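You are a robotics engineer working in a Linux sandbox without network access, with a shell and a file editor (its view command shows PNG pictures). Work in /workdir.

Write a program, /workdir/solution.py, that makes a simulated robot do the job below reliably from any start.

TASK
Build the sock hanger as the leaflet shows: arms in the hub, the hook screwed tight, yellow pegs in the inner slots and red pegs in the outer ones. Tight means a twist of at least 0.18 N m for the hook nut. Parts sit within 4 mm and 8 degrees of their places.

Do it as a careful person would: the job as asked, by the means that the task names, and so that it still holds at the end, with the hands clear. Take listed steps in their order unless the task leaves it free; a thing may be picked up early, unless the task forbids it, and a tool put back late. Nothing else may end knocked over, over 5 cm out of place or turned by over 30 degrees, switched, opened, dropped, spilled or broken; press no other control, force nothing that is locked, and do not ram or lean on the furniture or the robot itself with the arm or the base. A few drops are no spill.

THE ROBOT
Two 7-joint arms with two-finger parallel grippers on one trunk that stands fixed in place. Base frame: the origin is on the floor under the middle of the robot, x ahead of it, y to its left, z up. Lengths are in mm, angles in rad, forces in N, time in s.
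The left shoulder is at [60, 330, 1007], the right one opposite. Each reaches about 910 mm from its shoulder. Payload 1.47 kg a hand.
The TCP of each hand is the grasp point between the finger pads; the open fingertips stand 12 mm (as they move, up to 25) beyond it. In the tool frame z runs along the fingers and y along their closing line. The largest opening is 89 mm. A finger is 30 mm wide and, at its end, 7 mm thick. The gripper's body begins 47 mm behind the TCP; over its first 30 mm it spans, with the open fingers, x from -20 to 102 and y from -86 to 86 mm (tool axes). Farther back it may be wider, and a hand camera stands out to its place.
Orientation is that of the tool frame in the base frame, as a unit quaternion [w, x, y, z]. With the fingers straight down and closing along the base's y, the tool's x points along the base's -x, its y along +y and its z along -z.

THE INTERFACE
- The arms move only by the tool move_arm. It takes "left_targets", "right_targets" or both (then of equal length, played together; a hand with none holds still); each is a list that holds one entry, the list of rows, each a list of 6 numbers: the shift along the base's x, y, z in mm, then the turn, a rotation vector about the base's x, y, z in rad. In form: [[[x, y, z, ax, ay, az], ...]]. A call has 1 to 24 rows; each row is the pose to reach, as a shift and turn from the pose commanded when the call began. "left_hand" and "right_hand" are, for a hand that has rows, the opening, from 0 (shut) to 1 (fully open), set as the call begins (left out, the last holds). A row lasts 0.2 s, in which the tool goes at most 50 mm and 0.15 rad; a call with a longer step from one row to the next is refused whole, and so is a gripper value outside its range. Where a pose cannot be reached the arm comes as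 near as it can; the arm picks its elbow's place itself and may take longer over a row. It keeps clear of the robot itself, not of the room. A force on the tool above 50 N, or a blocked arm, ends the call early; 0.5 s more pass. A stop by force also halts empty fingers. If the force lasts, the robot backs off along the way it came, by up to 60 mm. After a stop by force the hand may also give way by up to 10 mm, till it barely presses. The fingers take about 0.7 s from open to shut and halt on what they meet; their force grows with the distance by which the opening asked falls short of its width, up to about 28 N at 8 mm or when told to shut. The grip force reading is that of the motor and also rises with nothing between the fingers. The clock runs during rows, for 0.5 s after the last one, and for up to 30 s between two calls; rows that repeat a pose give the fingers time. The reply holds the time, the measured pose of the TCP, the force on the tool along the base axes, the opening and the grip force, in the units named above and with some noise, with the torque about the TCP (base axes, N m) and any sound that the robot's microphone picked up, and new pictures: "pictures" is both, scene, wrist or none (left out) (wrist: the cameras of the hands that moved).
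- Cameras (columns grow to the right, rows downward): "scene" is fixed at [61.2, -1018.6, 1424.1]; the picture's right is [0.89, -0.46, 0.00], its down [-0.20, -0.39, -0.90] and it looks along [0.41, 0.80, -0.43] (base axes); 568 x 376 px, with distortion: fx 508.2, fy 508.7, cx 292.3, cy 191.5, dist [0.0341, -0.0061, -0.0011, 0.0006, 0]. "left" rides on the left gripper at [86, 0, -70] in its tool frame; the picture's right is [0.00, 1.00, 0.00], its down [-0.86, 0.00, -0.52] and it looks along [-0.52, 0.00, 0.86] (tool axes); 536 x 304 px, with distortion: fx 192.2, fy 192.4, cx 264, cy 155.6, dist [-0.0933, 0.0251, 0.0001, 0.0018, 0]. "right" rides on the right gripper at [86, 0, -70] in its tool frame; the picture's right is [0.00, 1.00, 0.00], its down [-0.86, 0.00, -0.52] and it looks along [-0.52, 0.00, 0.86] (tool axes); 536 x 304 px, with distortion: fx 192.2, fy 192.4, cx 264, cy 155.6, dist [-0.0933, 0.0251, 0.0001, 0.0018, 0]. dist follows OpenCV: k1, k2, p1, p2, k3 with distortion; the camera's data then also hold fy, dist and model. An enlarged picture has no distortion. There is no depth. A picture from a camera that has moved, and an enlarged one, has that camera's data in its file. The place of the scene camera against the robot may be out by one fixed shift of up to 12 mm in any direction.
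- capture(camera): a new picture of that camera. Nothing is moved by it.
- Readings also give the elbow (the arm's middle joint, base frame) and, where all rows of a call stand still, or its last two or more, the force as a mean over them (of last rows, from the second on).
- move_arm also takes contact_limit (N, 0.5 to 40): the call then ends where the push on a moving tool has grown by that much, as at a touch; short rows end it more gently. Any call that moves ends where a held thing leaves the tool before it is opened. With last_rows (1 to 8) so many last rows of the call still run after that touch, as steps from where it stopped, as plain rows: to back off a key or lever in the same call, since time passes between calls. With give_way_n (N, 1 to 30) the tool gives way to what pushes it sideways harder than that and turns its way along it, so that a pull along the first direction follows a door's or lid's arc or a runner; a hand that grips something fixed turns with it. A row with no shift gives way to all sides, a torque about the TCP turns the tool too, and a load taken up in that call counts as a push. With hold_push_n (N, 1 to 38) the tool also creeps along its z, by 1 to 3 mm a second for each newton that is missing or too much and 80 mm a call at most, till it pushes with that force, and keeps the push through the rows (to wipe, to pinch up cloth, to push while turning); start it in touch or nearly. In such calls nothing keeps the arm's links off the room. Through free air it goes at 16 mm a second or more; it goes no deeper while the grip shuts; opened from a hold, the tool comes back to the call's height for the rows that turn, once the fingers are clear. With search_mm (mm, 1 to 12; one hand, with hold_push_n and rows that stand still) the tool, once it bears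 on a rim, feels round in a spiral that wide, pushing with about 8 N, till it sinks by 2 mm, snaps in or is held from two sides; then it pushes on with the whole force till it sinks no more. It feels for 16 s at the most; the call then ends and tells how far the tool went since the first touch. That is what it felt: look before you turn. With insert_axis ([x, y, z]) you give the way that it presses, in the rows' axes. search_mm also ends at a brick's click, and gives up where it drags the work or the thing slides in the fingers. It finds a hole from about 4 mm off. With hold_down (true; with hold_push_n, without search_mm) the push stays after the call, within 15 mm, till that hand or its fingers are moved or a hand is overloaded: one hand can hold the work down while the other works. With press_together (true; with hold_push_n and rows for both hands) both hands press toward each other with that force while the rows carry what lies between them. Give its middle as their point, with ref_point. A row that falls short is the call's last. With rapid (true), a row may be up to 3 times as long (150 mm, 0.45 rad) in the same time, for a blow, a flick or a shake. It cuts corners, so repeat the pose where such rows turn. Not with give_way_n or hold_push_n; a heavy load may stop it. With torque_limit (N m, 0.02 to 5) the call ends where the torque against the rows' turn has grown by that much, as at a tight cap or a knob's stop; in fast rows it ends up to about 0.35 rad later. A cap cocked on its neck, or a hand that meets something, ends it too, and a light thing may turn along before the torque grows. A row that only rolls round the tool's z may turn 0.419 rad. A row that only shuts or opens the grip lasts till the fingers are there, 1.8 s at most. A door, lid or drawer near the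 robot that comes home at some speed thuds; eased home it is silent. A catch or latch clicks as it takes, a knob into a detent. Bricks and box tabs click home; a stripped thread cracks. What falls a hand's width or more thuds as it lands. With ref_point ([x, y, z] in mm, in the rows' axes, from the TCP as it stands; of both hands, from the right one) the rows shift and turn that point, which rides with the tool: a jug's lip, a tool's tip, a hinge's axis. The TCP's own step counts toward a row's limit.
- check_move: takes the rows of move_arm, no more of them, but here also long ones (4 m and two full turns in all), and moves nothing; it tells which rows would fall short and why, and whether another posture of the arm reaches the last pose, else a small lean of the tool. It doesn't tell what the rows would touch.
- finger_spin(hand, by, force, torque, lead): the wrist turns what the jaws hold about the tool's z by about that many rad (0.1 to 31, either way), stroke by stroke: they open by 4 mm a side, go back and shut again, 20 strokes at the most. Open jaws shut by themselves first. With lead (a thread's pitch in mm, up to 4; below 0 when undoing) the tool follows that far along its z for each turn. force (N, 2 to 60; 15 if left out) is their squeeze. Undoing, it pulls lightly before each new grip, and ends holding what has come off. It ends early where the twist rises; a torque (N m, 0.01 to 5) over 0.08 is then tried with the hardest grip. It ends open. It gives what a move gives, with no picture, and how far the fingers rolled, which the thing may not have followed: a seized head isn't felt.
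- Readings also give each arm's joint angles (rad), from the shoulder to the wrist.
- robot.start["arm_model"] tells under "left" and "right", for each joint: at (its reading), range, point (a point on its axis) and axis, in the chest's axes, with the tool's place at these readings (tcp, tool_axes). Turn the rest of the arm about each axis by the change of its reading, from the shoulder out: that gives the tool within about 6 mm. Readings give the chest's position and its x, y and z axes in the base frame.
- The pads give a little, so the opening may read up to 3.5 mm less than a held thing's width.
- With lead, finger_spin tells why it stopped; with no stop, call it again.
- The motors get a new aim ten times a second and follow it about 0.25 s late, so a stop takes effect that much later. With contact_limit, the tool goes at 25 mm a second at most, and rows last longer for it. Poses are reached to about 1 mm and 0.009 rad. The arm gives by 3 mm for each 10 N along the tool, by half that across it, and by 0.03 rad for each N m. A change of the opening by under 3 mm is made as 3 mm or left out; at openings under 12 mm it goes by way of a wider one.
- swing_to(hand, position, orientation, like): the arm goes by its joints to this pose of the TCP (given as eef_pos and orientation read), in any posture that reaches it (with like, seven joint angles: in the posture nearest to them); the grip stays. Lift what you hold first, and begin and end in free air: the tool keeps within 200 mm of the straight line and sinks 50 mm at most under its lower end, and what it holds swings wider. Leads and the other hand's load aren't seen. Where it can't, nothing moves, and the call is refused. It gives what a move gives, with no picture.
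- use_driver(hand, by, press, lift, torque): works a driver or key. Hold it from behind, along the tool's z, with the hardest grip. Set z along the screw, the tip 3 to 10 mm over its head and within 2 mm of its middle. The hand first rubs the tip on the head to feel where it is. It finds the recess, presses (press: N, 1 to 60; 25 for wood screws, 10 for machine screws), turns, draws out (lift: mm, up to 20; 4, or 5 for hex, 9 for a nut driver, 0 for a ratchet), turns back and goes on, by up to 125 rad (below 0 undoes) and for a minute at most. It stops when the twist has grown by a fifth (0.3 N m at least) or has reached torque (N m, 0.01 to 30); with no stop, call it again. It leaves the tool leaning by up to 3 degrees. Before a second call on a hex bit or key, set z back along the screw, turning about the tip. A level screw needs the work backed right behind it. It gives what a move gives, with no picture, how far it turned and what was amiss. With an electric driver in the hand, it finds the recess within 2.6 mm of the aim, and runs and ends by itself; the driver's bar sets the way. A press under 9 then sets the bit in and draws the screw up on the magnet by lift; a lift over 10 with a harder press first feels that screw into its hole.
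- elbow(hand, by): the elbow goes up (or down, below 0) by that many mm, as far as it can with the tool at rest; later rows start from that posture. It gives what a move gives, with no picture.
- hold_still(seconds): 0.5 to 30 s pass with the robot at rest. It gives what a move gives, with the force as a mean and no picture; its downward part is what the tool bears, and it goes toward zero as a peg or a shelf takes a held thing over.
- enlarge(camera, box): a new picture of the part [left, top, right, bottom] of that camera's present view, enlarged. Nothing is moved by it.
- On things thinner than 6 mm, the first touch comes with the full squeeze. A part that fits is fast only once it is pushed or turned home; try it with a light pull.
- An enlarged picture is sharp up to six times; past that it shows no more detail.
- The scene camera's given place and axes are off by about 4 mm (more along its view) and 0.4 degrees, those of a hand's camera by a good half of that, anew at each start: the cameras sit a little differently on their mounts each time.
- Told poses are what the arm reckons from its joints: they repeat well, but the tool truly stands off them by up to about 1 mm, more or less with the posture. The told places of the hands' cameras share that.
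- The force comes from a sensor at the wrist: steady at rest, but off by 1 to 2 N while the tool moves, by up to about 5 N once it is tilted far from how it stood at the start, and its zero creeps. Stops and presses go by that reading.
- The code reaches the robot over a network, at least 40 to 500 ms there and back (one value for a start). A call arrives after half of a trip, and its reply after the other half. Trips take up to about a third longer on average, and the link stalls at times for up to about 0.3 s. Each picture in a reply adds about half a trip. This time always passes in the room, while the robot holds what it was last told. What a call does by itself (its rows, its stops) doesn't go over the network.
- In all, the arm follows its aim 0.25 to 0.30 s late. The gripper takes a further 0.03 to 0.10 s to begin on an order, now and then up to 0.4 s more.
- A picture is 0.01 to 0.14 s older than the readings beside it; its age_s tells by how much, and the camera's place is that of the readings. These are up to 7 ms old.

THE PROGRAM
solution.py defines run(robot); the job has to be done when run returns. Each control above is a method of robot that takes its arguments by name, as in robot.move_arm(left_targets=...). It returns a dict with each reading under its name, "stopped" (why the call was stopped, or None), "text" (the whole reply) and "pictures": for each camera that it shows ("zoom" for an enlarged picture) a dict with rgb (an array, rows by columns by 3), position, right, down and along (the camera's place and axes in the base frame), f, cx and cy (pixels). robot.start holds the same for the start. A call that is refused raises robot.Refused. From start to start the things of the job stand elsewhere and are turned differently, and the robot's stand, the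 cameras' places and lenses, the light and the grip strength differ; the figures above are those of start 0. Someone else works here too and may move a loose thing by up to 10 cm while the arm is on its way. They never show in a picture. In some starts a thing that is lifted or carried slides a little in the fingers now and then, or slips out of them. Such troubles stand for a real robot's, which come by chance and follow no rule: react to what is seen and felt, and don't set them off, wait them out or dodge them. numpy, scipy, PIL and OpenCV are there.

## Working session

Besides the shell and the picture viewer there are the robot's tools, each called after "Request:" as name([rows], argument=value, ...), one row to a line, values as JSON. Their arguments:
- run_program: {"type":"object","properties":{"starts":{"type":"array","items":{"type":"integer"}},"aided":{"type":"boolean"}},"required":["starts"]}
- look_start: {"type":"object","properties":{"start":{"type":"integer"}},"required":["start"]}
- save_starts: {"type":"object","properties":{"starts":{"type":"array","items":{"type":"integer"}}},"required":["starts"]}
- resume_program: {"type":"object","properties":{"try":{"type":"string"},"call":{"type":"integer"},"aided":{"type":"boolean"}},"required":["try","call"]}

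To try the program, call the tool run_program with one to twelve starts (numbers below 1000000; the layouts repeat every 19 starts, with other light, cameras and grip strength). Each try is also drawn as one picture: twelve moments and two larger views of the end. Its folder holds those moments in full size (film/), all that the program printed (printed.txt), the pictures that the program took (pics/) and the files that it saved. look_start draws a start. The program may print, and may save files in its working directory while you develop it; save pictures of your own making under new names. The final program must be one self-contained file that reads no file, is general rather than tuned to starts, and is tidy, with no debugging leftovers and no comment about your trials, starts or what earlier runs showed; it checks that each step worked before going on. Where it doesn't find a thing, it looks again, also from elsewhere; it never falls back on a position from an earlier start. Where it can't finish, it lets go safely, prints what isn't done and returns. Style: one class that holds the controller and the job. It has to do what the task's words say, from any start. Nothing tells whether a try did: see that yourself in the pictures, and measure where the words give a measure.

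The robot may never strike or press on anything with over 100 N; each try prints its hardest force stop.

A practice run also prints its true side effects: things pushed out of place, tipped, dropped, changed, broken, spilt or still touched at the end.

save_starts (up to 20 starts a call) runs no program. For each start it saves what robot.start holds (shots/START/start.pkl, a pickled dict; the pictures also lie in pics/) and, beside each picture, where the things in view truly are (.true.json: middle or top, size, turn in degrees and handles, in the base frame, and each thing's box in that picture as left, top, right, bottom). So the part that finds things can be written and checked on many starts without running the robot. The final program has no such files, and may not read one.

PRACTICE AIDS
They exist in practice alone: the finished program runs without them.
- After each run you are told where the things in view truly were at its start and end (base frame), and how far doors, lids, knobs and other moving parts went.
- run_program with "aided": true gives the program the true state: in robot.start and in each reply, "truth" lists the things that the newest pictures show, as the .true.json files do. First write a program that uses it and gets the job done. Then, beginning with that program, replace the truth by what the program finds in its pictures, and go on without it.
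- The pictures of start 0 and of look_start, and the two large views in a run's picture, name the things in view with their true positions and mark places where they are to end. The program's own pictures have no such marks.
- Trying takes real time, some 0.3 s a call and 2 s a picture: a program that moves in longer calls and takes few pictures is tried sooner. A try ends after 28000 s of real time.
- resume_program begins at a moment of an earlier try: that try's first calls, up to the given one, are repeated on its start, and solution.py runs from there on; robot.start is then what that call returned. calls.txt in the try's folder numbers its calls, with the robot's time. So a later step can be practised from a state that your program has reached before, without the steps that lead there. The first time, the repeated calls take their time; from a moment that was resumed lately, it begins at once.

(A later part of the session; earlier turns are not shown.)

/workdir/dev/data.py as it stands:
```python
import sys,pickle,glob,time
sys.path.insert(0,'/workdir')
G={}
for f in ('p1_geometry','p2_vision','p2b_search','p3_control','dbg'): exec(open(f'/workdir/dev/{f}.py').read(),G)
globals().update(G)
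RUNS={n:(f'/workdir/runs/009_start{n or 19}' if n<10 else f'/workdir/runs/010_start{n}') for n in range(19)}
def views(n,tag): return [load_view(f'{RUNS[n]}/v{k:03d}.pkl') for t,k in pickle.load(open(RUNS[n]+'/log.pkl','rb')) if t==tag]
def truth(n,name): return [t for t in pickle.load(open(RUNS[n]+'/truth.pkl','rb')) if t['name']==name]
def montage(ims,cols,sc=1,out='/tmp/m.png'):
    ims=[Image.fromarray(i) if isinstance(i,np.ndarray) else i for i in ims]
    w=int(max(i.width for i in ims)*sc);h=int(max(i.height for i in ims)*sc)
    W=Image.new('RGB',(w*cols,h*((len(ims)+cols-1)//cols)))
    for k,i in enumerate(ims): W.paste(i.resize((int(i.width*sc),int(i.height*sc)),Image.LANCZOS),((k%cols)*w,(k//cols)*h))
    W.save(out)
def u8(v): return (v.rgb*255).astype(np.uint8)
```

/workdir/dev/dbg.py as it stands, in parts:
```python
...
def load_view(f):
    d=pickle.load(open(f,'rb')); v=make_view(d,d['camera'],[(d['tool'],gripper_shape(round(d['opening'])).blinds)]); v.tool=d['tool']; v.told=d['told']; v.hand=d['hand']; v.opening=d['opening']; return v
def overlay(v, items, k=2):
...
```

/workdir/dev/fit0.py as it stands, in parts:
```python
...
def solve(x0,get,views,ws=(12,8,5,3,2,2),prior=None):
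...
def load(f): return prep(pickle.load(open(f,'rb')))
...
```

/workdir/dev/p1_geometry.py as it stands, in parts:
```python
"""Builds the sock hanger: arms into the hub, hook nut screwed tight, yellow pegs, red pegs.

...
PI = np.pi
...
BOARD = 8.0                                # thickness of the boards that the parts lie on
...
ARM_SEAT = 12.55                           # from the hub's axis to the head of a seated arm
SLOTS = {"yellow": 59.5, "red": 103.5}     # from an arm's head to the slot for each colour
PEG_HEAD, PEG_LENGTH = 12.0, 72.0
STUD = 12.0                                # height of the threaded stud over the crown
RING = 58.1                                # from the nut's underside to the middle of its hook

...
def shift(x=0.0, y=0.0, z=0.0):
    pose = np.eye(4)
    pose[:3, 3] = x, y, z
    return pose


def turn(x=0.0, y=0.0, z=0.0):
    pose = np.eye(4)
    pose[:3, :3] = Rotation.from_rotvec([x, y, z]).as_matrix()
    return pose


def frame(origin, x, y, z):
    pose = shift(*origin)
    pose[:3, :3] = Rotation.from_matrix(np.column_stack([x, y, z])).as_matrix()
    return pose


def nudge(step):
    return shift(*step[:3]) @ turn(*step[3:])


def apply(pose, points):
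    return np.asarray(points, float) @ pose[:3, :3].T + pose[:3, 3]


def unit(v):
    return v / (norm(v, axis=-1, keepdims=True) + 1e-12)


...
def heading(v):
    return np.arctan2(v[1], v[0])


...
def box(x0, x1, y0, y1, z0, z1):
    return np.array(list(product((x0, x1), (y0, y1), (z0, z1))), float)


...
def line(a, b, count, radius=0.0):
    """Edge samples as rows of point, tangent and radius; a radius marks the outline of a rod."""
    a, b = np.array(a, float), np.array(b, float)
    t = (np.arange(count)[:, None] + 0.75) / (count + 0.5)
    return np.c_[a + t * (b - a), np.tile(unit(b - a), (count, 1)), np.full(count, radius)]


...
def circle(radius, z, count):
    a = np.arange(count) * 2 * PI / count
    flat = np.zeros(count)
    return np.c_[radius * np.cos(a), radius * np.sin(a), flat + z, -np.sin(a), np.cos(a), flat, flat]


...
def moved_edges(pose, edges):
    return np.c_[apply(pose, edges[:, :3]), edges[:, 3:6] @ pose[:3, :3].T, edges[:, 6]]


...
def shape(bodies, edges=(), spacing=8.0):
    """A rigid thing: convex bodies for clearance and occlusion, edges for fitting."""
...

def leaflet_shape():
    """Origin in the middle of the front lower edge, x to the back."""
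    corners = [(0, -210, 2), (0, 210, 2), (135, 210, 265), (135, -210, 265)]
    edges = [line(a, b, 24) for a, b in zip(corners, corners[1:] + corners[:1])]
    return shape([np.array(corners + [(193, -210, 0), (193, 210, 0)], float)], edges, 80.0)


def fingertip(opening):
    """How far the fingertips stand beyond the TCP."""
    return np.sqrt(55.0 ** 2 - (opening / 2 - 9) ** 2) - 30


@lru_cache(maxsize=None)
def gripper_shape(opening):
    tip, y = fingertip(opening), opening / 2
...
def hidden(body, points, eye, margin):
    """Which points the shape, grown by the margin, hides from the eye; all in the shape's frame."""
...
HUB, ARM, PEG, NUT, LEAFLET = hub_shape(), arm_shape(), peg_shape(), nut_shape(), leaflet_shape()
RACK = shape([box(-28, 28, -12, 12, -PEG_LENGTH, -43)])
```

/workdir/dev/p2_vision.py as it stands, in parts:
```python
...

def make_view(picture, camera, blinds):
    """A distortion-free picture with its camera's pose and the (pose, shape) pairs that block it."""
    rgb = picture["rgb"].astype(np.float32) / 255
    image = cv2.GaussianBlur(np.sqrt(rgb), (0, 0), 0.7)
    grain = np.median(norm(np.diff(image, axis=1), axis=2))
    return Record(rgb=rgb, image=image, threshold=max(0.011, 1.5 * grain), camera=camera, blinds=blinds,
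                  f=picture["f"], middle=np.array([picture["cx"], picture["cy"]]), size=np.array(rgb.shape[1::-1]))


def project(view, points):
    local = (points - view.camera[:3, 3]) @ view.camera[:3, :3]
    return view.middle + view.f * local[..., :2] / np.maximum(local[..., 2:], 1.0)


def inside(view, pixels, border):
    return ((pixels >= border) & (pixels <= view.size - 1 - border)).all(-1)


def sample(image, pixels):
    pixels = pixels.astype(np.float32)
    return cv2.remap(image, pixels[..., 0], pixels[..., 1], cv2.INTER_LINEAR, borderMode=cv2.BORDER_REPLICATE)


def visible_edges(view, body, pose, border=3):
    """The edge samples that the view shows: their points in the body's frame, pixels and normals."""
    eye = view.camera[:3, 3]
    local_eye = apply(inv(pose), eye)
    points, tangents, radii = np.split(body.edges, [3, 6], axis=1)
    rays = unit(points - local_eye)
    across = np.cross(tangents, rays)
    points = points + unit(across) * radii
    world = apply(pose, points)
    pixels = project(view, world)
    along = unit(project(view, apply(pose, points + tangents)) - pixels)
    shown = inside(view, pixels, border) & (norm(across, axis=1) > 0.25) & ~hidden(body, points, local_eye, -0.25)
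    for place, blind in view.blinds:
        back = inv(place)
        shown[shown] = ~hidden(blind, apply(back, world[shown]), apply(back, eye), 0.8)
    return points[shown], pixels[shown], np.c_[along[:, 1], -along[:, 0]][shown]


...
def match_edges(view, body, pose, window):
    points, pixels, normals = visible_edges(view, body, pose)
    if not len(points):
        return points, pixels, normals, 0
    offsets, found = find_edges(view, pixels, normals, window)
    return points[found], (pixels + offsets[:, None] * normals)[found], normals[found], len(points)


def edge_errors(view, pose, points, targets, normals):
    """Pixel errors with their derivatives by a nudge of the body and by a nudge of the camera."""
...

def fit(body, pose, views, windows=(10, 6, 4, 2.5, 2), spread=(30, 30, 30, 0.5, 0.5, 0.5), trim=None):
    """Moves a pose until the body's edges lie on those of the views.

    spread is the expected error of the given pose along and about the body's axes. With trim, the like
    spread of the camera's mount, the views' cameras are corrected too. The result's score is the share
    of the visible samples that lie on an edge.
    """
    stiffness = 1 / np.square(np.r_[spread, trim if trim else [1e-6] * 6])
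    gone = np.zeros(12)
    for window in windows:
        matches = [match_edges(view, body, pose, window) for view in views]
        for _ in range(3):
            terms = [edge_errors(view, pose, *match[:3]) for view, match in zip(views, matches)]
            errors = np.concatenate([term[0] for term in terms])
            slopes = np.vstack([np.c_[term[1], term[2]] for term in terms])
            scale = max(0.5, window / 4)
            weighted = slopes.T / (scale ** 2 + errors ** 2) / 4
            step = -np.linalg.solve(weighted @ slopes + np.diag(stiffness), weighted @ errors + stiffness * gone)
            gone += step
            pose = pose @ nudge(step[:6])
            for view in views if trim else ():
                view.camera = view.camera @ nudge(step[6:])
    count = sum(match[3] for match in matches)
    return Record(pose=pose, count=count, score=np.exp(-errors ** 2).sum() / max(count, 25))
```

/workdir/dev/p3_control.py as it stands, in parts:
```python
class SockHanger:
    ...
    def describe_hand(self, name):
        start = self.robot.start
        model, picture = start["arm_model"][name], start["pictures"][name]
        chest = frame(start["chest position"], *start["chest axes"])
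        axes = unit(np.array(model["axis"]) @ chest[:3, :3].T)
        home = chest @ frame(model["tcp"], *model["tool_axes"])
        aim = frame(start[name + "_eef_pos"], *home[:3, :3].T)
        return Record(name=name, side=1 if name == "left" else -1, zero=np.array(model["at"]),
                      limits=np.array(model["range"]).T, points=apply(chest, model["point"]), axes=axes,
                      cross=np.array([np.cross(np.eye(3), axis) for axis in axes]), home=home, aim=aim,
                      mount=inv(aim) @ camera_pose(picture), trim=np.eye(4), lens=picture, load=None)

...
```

View /tmp/m.png

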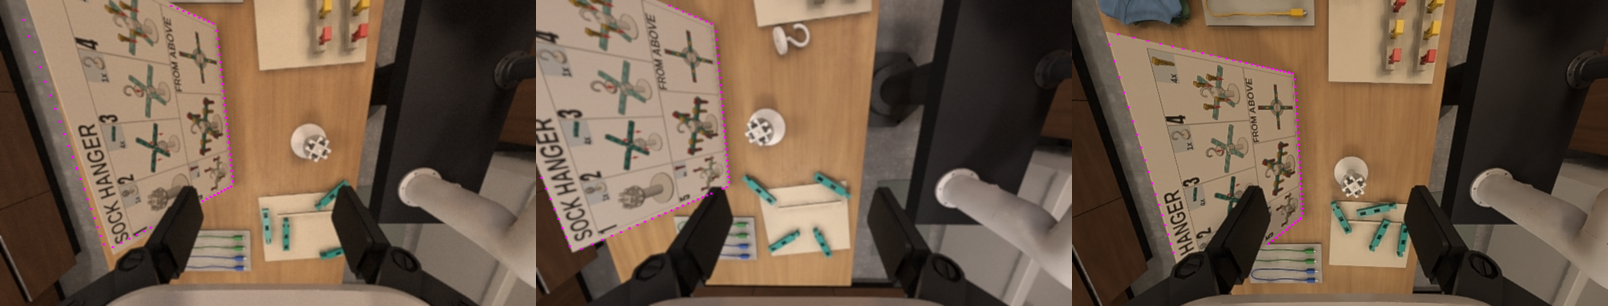

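```bash
cd /workdir/dev; python - <<'E'
import pickle,numpy as np
st=pickle.load(open('../shots/0/start.pkl','rb'))
print(np.round(st['arm_model']['left']['range'],2).tolist())
s=open('p1_geometry.py').read()
a=s.index('def leaflet_shape'); b=s.index('def fingertip')
s=s[:a]+'''def leaflet_shape():
    """Origin in the middle of the front lower edge, x to the back."""
    edges = [line((0, -209, 6), (0, 209, 6), 40)] + [line((0, y, 6), (48, y, 90), 16) for y in (-209, 209)]
    bodies = [np.vstack([box(0, 193, -210, 210, 0, 6), box(147, 153, -210, 210, 268, 268)])]
    return shape(bodies, edges, 80.0)


def joined(members):
    """One shape out of (pose, shape) pairs."""
    return shape([apply(pose, corners) for pose, body in members for corners in body.bodies],
                 [moved_edges(pose, body.edges) for pose, body in members], 40.0)


'''+s[b:]
s=s.replace("RACK = shape([box(-28, 28, -12, 12, -PEG_LENGTH, -43)])","RACK = shape([box(-28, 28, -13, 13, -PEG_LENGTH, -43)])    # the piece of rack round a peg, in the peg's frame")
open('p1_geometry.py','w').write(s)

s=open('p2_vision.py').read()
a=s.index('def make_view'); b=s.index('def project')
s=s[:a]+'''def make_view(rgb, f, middle, camera, blinds):
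    """A distortion-free picture with its camera's pose and the (pose, shape) pairs that block it."""
    image = cv2.GaussianBlur(np.sqrt(rgb), (0, 0), 0.7)
    grain = np.median(norm(np.diff(image, axis=1), axis=2))
    return Record(rgb=rgb, image=image, threshold=max(0.011, 1.5 * grain), camera=camera, blinds=blinds,
                  f=f, middle=np.array(middle), size=np.array(rgb.shape[1::-1]), maps={})


def reduced(view, point):
    """The view at about a pixel for each mm at the point."""
    scale = min(1.0, 1.1 * norm(point - view.camera[:3, 3]) / view.f)
    rgb = cv2.resize(view.rgb, None, fx=scale, fy=scale, interpolation=cv2.INTER_AREA)
    return make_view(rgb, view.f * scale, (view.middle + 0.5) * scale - 0.5, view.camera, view.blinds)


'''+s[b:]
a=s.index('def fit(')
s=s[:a]+'''def fit(body, pose, views, windows, spread, pivot=None, trim=None):
    """Moves a pose until the body's edges lie on those of the views.

    spread is the expected error of the pose along and about the axes of pivot, by default the base's axes
    at the body's centre. With trim, the like spread of the camera's mount, the views' cameras are corrected
    too. The result's score is the share of the visible samples that lie on an edge.
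    """
    pivot = shift(*apply(pose, body.centre)) if pivot is None else pivot
    offset = inv(pivot) @ pose
    stiffness = 1 / np.square(np.r_[spread, trim if trim else [1e-6] * 6])
    gone = np.zeros(12)
    for window in windows:
        matches = [match_edges(view, body, pivot @ offset, window) for view in views]
        for _ in range(3):
            terms = [edge_errors(view, pivot, apply(offset, points), targets, normals)
                     for view, (points, targets, normals, _) in zip(views, matches)]
            errors = np.concatenate([term[0] for term in terms])
            slopes = np.vstack([np.c_[term[1], term[2]] for term in terms])
            weighted = slopes.T / (max(0.5, window / 4) ** 2 + errors ** 2) / 4
            step = -np.linalg.solve(weighted @ slopes + np.diag(stiffness), weighted @ errors + stiffness * gone)
            gone += step
            pivot = pivot @ nudge(step[:6])
            for view in views if trim else ():
                view.camera = view.camera @ nudge(step[6:])
    count = sum(match[3] for match in matches)
    return Record(pose=pivot @ offset, count=count, score=np.exp(-errors ** 2).sum() / max(count, 25))
'''
open('p2_vision.py','w').write(s)

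s=open('dbg.py').read()
s=s.replace("v=make_view(d,d['camera'],[(d['tool'],gripper_shape(round(d['opening'])).blinds)])","v=make_view(d['rgb'].astype(np.float32)/255,d['f'],(d['cx'],d['cy']),d['camera'],[(d['tool'],gripper_shape(round(d['opening'])).blinds)])")
open('dbg.py','w').write(s)
E
cat > p2b_search.py <<'E'


# ---------------------------------------------------------------- searching

def ramp(value, low, high):
    return np.clip((value - low) / (high - low), 0, 1)


def tint(rgb, colour):
    """How surely each pixel has the colour, whatever the brightness."""
    red, green, blue = np.moveaxis(rgb + 0.01, -1, 0)
    cool, pale, lit = green / red, blue / green, ramp(red + green, 0.1, 0.2)
    if colour == "teal":
        return lit * ramp(cool, 1.15, 1.7) * ramp(pale, 0.6, 0.72) * ramp(pale, 1.3, 1.15)
    if colour == "red":
        return lit * ramp(cool, 0.56, 0.42)
    if colour == "yellow":
        return lit * ramp(pale, 0.52, 0.4) * ramp(cool, 0.52, 0.62) * ramp(cool, 1.3, 1.15)
    return lit * ramp(cool * pale, 0.48, 0.62) * ramp(cool, 1.35, 1.2) * ramp(pale, 1.35, 1.2)


def coloured(view, body, pose, colour):
    """The share of the body's visible surface that has the colour."""
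    centres = np.array([corners.mean(0) for corners in body.bodies])
    world = apply(pose, np.vstack([centres, 0.5 * (centres[0] + body.bodies[0])]))
    pixels = project(view, world)
    pixels = pixels[inside(view, pixels, 1) & unblocked(view, world)]
    return tint(sample(view.rgb, pixels[None]), colour).mean() if len(pixels) else 1.0


def edge_maps(view, colour):
    """For each direction, how clearly a pixel lies at an edge of the colour that faces that way."""
    if colour not in view.maps:
        plain = colour == "white"
        image = view.image if plain else cv2.GaussianBlur(tint(view.rgb, colour), (0, 0), 0.7)
        dx, dy = (np.atleast_3d(cv2.Sobel(image, cv2.CV_32F, *order)) / 8 for order in ((1, 0), (0, 1)))
        doubled = np.square(dx + 1j * dy).sum(2)
        strength = np.sqrt(np.abs(doubled))
        crest = np.maximum(strength - cv2.GaussianBlur(strength, (0, 0), 2), 0) ** 2
        crest /= crest + (0.12 * view.threshold if plain else 0.03) ** 2
        maps = []
        for k in range(BINS):
            aligned = np.maximum(np.cos(np.angle(doubled) - 2 * PI * k / BINS), 0) ** 3
            near = cv2.dilate((aligned * crest).astype(np.float32), np.ones((3, 3)))
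            maps.append(cv2.GaussianBlur(near, (0, 0), 1) - 0.6 * cv2.GaussianBlur(near, (0, 0), 12))
        view.maps[colour] = np.pad(np.round(100 * np.array(maps)).astype(np.int8), [(0, 0)] + [(2 * SPAN,) * 2] * 2)
    return view.maps[colour]


def cast(view, pixel, point, normal):
    """Where a pixel's ray meets the plane through a point."""
    eye, ray = view.camera[:3, 3], view.camera[:3, :3] @ np.r_[(pixel - view.middle) / view.f, 1]
    return eye + ray * ((point - eye) @ normal) / (ray @ normal)


def slide(view, body, colour, pose, reach, normal=Z):
    """Slides a body's outline over the view, up to reach mm in a plane, to where it scores best."""
    centre = apply(pose, body.centre)
    span = int(min(reach * view.f / norm(centre - view.camera[:3, 3]) + 1, SPAN - 1))
    _, pixels, normals = visible_edges(view, body, pose, -span)
    if len(pixels) < 12:
        return Record(pose=pose, score=0.0, count=len(pixels))
    bins = np.round(heading(normals.T) * BINS / PI).astype(int) % BINS
    columns, rows = (np.round(pixels).astype(int) + 2 * SPAN - span).T
    windows = np.lib.stride_tricks.sliding_window_view(edge_maps(view, colour), (2 * span + 1,) * 2, axis=(1, 2))
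    sums = windows[bins, rows, columns].sum(0, dtype=np.int32)
    row, column = np.unravel_index(sums.argmax(), sums.shape)
    found = cast(view, project(view, centre) + (column - span, row - span), centre, normal)
    return Record(pose=shift(*(found - centre)) @ pose, score=sums.max() / 100 / (len(pixels) + 10), count=len(pixels))


def ranked(results):
    return sorted(results, key=lambda result: -result.score)


def locate(views, body, colour, guesses, reach, spread, pivot=None, tries=3):
    """The best fit to close views, starting from guessed poses that may be off by reach mm."""
    small = [reduced(view, apply(guesses[0], body.centre)) for view in views]
    normal = Z if pivot is None else pivot[:3, 2]
    results = []
    for rough in ranked(slide(small[0], body, colour, guess, reach, normal) for guess in guesses)[:tries]:
        pose = fit(body, rough.pose, small, (5, 3.5, 2.5, 2), spread, pivot).pose
        results.append(fit(body, pose, views, (5, 3, 2, 2), spread, pivot))
        results[-1].score *= ramp(coloured(views[0], body, results[-1].pose, colour), 0.1, 0.45)
    return ranked(results)[0]


def resting(body, rotation, lift=BOARD / 2):
    """The pose of a turned body that lies over the origin."""
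    centred = rotation @ shift(*-body.centre)
    return shift(z=lift - apply(centred, body.corners)[:, 2].min()) @ centred


def spun(poses, step, low=0, high=360):
    return [turn(z=np.radians(yaw)) @ pose for pose in poses for yaw in np.arange(low, high, step)]


def sightings(view, body, colour, rests, table, places):
    """Where a view from above seems to show a body in one of its rests: at its colour, or if white at the places."""
    def best_at(place, reach):
        return ranked(slide(view, body, colour, shift(*place[:2], table) @ rest, reach) for rest in rests)[0]

    if colour == "white":
        rough = ranked(best_at(place, 58) for place in places if abs(place[1] - view.camera[1, 3]) < view.cover)
        return [best_at(apply(result.pose, body.centre), 20) for result in rough[:3]]
    mask, found = tint(view.rgb, colour), []
    height = Z * (table + apply(rests[0], body.centre)[2])
    for _ in range(25):
        _, peak, _, pixel = cv2.minMaxLoc(cv2.GaussianBlur(mask, (0, 0), 3))
        if peak < 0.6:
            break
        place = cast(view, np.array(pixel), height, Z)
        cv2.circle(mask, pixel, 10, 0, -1)
        if unblocked(view, place[None])[0]:
            found.append(best_at(place, body.radius))
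            if found[-1].score > 0.3:
                hull = cv2.convexHull(project(view, apply(found[-1].pose, body.corners)).round().astype(np.int32))
                cv2.fillConvexPoly(mask, hull, 0)
                cv2.polylines(mask, [hull], True, 0, 5)
    return found


def search(views, body, colour, rests, table, places):
    """The sightings of all views, best first, each scored by all the views that show its place."""
    results = []
    for seen in (seen for view in views for seen in sightings(view, body, colour, rests, table, places)):
        centre = apply(seen.pose, body.centre)
        showing = [view for view in views if inside(view, project(view, centre), 18) and unblocked(view, centre[None])[0]]
        scores = [slide(view, body, colour, seen.pose, 5).score * (0.5 + coloured(view, body, seen.pose, colour) / 2)
                  for view in showing]
        results.append(Record(pose=seen.pose, centre=centre, score=sum(scores) / (len(scores) + 0.2)))
    return ranked(results)


# ---------------------------------------------------------------- the parts

def pinches(point, closing, approach, width, depth, cost=0.0, leans=(0.0,), slack=18.0):
    """Grasps in a part's frame: the pads close on both sides of a point and reach depth beyond it."""
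    grasps = []
    for side, lean in product((1, -1), leans):
        aside = 12 * np.sin(lean)
        level = frame(point, np.cross(side * closing, approach), side * closing, approach)
        pose = level @ shift(z=depth - (12 - abs(aside)) * abs(np.sin(lean))) @ turn(y=lean)
        grasps.append(Record(pose=pose @ shift(aside, 0, -fingertip(width)), width=width, opening=width + slack,
                             cost=cost + 2 * abs(lean)))
    return grasps


def arm_grasps():
    grasps = []
    for x in (38, 52, 81, 102):
        cost = abs(x - 50) / 30
        above = pinches((x, 0, 0), Y, -Z, 21.9, 10, cost, (0, 0.35, -0.35, 0.7, -0.7))
        for grasp in above:
            grasp.cost += 2.5 * (grasp.pose[0, 0] > 0)    # the camera should look down on the head
        grasps += above + pinches((x, 0, -11.8), Y, Z, 21.9, 8.5, 0.0, (0, 0.4, -0.4))
        for s in (1, -1):
            grasps += pinches((max(x, 45), 11 * s, -5.9), Z, -s * Y, 11.8, 15, 0.0, (0, 0.4, -0.4))
    return grasps


def peg_grasps():
    grasps = pinches((0, 0, 0), Y, -Z, 16, 10, 0.0, (0, 0.3, -0.3, 0.6, -0.6))
    for s in (1, -1):
        grasps += pinches((0, 5.3 * s, -52), X, -s * Y, 12.5, 8.5, 0.0, (0, 0.4, -0.4))
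        grasps += pinches((6.2 * s, 0, -52), Y, -s * X, 10.6, 9.5, 0.0, (0, 0.4, -0.4))
    return grasps


def nut_grasps():
    grasps = pinches((0, 0, RING), Y, -Z, 8, 19, slack=24)
    for s in (1, -1):
        grasps += pinches((0, 0, RING), Y, s * X, 8, 4, 1.0, (0, 0.4, -0.4), 24)
    for roll in np.arange(12) * PI / 6:
        across, inwards = turn(z=roll)[:3, :2].T
        grasps += pinches((0, 0, 2), across, inwards, 54, 12, 0.0, (0, 0.35, -0.35))
    return grasps


def stud_grasps():
    return [grasp for yaw in np.arange(6) * PI / 6 for grasp in pinches((0, 0, STUD), turn(z=yaw)[:3, 0], -Z, 8, 10.5)]


def peg_kind(colour):
    """A kind of part: its looks, how it usually rests and may have fallen, its grasps and its places in the hub."""
    lying = [resting(PEG, turn(x=PI / 2 + 0.04)), resting(PEG, turn(y=PI / 2 + 0.11))]
    return Record(name=colour + " peg", shape=PEG, colour=colour, grasps=peg_grasps(), lift=PEG_LENGTH + 22,
                  rests=spun([resting(PEG, LEVEL, BOARD)], 12, 0, 180), falls=spun(lying, 10),
                  places=[seat @ shift(SLOTS[colour], 0, PEG_HEAD) for seat in SEATS], symmetry=spun([LEVEL], 180))


LEVEL = np.eye(4)
SEATS = spun([shift(ARM_SEAT)], 90)
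ARMS = Record(name="arm", shape=ARM, colour="teal", grasps=arm_grasps(), lift=55.0,
              rests=spun([resting(ARM, turn(x=roll)) for roll in (0, PI / 2)], 6), falls=[], places=SEATS, symmetry=[LEVEL])
HOOK = Record(name="hook nut", shape=NUT, colour="white", grasps=nut_grasps(), lift=75.0,
              rests=spun([resting(NUT, turn(y=-PI / 2))]
                         + [resting(NUT, turn(y=-1.9) @ turn(z=s * PI / 2), 2) for s in (1, -1)], 9),
              falls=spun([resting(NUT, turn(y=PI / 2)), resting(NUT, LEVEL)], 12), places=[LEVEL], symmetry=spun([LEVEL], 30))
STEPS = [ARMS, HOOK, peg_kind("yellow"), peg_kind("red")]
E
python - <<'E'
s=open('p2_vision.py').read()
s=s.replace('''    for place, blind in view.blinds:
        back = inv(place)
        shown[shown] = ~hidden(blind, apply(back, world[shown]), apply(back, eye), 0.8)
''','''    shown[shown] = unblocked(view, world[shown])
''')
s=s.replace('''def visible_edges(''','''def unblocked(view, points):
    """Which points lie behind none of the view's blinds."""
    eye, clear = view.camera[:3, 3], np.ones(len(points), bool)
    rays = unit(points - eye)
    for place, blind in view.blinds:
        near = clear & (norm(np.cross(rays, apply(place, blind.centre) - eye), axis=1) < blind.radius + 2)
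        if near.any():
            back = inv(place)
            clear[near] = ~hidden(blind, apply(back, points[near]), apply(back, eye), 0.8)
    return clear


def visible_edges(''')
s=s.replace('''    eye = view.camera[:3, 3]
    local_eye = apply(inv(pose), eye)
''','''    local_eye = apply(inv(pose), view.camera[:3, 3])
''')
open('p2_vision.py','w').write(s)
s=open('p1_geometry.py').read()
s=s.replace("RING = 58.1 ","BINS, SPAN = 12, 70                        # edge directions told apart; the widest slide, in pixels\nRING = 58.1 ")
open('p1_geometry.py','w').write(s)
E
cat > t_detect.py <<'E'
from data import *
import sys
from multiprocessing import Pool
NAME={'hook nut':'hook nut','arm':'hanger arm','red peg':'hanger peg','yellow peg':'hanger peg'}
PL=[(x,y) for x in range(310,830,100) for y in range(-500,760,100)]
def one(n):
    vs=views(n,'survey'); fs=views(n,'full'); out=[]; t0=time.time()
    for v in vs: v.cover=160
    for v in fs: v.cover=260
    L=search(fs,LEAFLET,'white',spun([resting(LEAFLET,LEVEL,0)],2,-30,31),740,[(x,y) for x in range(600,1100,100) for y in range(-200,600,100)])
    l=L[0]; l2=[k for k in L if norm(k.centre-l.centre)>40]
    s=f"{n} leaf {l.score:.2f} {l.centre[:2].round()} {np.degrees(heading(l.pose[:3,0])):.0f} next {l2[0].score if l2 else 0:.2f} {time.time()-t0:.0f}s"
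    for v in vs: v.blinds.append((l.pose,LEAFLET))
    H=search(vs,HUB,'white',spun([resting(HUB,LEVEL,0)],10,0,90),740,PL)[0]; s+=f" hub {H.score:.2f}"
    for v in vs: v.blinds.append((H.pose,HUB))
    for kind in STEPS:
        keep=[]
        for r in search(vs,kind.shape,kind.colour,kind.rests,740,PL):
            if all(norm(r.centre-k.centre)>30 for k in keep): keep.append(r)
        T=np.array([t['centre'] for t in truth(n,NAME[kind.name])]); N=len(kind.places)
        e=[norm((T-r.centre)[:,:2],axis=1).min() for r in keep]
        s+=f" |{kind.name[:3]} {keep[N-1].score:.2f}({max(e[:N]):.0f})"+(f" {keep[N].score:.2f}({e[N]:.0f})" if len(keep)>N else '')
    return s+f" {time.time()-t0:.0f}s"
if __name__=='__main__':
    cv2.setNumThreads(1)
    with Pool(2) as P:
        for l in P.map(one,range(19)): print(l)
E
OMP_NUM_THREADS=1 python t_detect.py
```

```text
[[-3.05, 3.05], [-2.02, 2.06], [-3.05, 3.05], [-0.05, 3.16], [-3.05, 3.05], [-1.66, 3.11], [-3.05, 3.05]]
0 leaf 0.45 [897. 102.] -2 next 0.40 1s hub 0.47 |arm 0.32(4) |hoo 0.48(7) 0.37(222) |yel 0.32(6) 0.14(246) |red 0.29(6) 0.17(245) 14s
1 leaf 0.50 [794. 255.] 2 next 0.41 1s hub 0.52 |arm 0.32(4) |hoo 0.52(2) 0.29(415) |yel 0.28(3) 0.15(244) |red 0.24(4) 0.13(277) 13s
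2 leaf 0.48 [739. 108.] -2 next 0.40 1s hub 0.50 |arm 0.35(5) |hoo 0.40(4) 0.29(724) |yel 0.31(3) 0.24(205) |red 0.32(4) 0.24(226) 13s
3 leaf 0.49 [939. 171.] 0 next 0.43 1s hub 0.48 |arm 0.31(4) 0.16(38) |hoo 0.45(3) 0.32(220) |yel 0.39(5) 0.17(205) |red 0.35(5) 0.09(214) 14s
4 leaf 0.46 [737. 116.] 2 next 0.46 1s hub 0.51 |arm 0.25(4) |hoo 0.42(3) 0.33(639) |yel 0.29(2) 0.25(202) |red 0.29(2) 0.10(203) 13s
5 leaf 0.45 [891. 142.] 2 next 0.35 1s hub 0.51 |arm 0.36(3) |hoo 0.38(1) 0.30(78) |yel 0.38(2) 0.14(205) |red 0.37(2) 0.15(219) 13s
6 leaf 0.43 [883.  15.] 2 next 0.33 1s hub 0.56 |arm 0.35(3) |hoo 0.36(5) 0.25(878) |yel 0.29(5) 0.11(227) |red 0.32(5) 0.16(241) 14s
7 leaf 0.46 [791. 104.] 2 next 0.39 1s hub 0.52 |arm 0.41(6) |hoo 0.40(4) 0.31(837) |yel 0.23(5) 0.15(218) |red 0.20(231) 0.17(3) 13s
8 leaf 0.46 [1011.  189.] 0 next 0.43 1s hub 0.50 |arm 0.42(5) 0.07(299) |hoo 0.56(2) 0.31(275) |yel 0.32(5) 0.16(213) |red 0.30(2) 0.18(206) 14s
9 leaf 0.44 [939.  47.] 0 next 0.42 1s hub 0.56 |arm 0.30(4) |hoo 0.41(4) 0.37(216) |yel 0.26(6) 0.11(229) |red 0.28(6) 0.17(236) 13s
10 leaf 0.47 [849. 233.] -2 next 0.37 1s hub 0.54 |arm 0.40(4) 0.11(41) |hoo 0.36(4) 0.30(132) |yel 0.36(3) 0.20(201) |red 0.35(3) 0.09(229) 14s
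11 leaf 0.46 [796. 189.] 0 next 0.40 1s hub 0.58 |arm 0.37(4) 0.15(60) |hoo 0.42(5) 0.26(355) |yel 0.12(17) 0.12(225) |red 0.21(4) 0.08(228) 13s
12 leaf 0.49 [792. 213.] 0 next 0.42 1s hub 0.50 |arm 0.34(5) |hoo 0.49(3) 0.38(329) |yel 0.27(3) 0.21(210) |red 0.29(2) 0.13(226) 13s
13 leaf 0.48 [746. 202.] 0 next 0.40 1s hub 0.53 |arm 0.34(4) |hoo 0.44(3) 0.30(179) |yel 0.32(207) 0.29(206) |red 0.29(4) 0.23(212) 13s
14 leaf 0.51 [742. 218.] 0 next 0.39 1s hub 0.48 |arm 0.31(6) |hoo 0.41(2) 0.32(117) |yel 0.25(4) 0.24(212) |red 0.24(3) 0.23(214) 13s
15 leaf 0.48 [790. 308.] 0 next 0.35 1s hub 0.54 |arm 0.32(2) 0.03(96) |hoo 0.52(2) 0.37(504) |yel 0.25(3) 0.18(214) |red 0.28(3) 0.15(240) 14s
16 leaf 0.47 [798. 192.] 2 next 0.42 1s hub 0.55 |arm 0.29(5) |hoo 0.39(7) 0.35(470) |yel 0.24(9) 0.21(215) |red 0.20(8) 0.08(235) 14s
17 leaf 0.47 [898. 292.] 0 next 0.41 1s hub 0.52 |arm 0.17(4) |hoo 0.34(207) 0.34(173) |yel 0.28(6) 0.07(203) |red 0.38(4) 0.15(232) 13s
18 leaf 0.45 [897. 191.] 0 next 0.40 1s hub 0.53 |arm 0.28(6) |hoo 0.42(4) 0.35(357) |yel 0.38(5) 0.16(204) |red 0.37(6) 0.18(211) 13s
```

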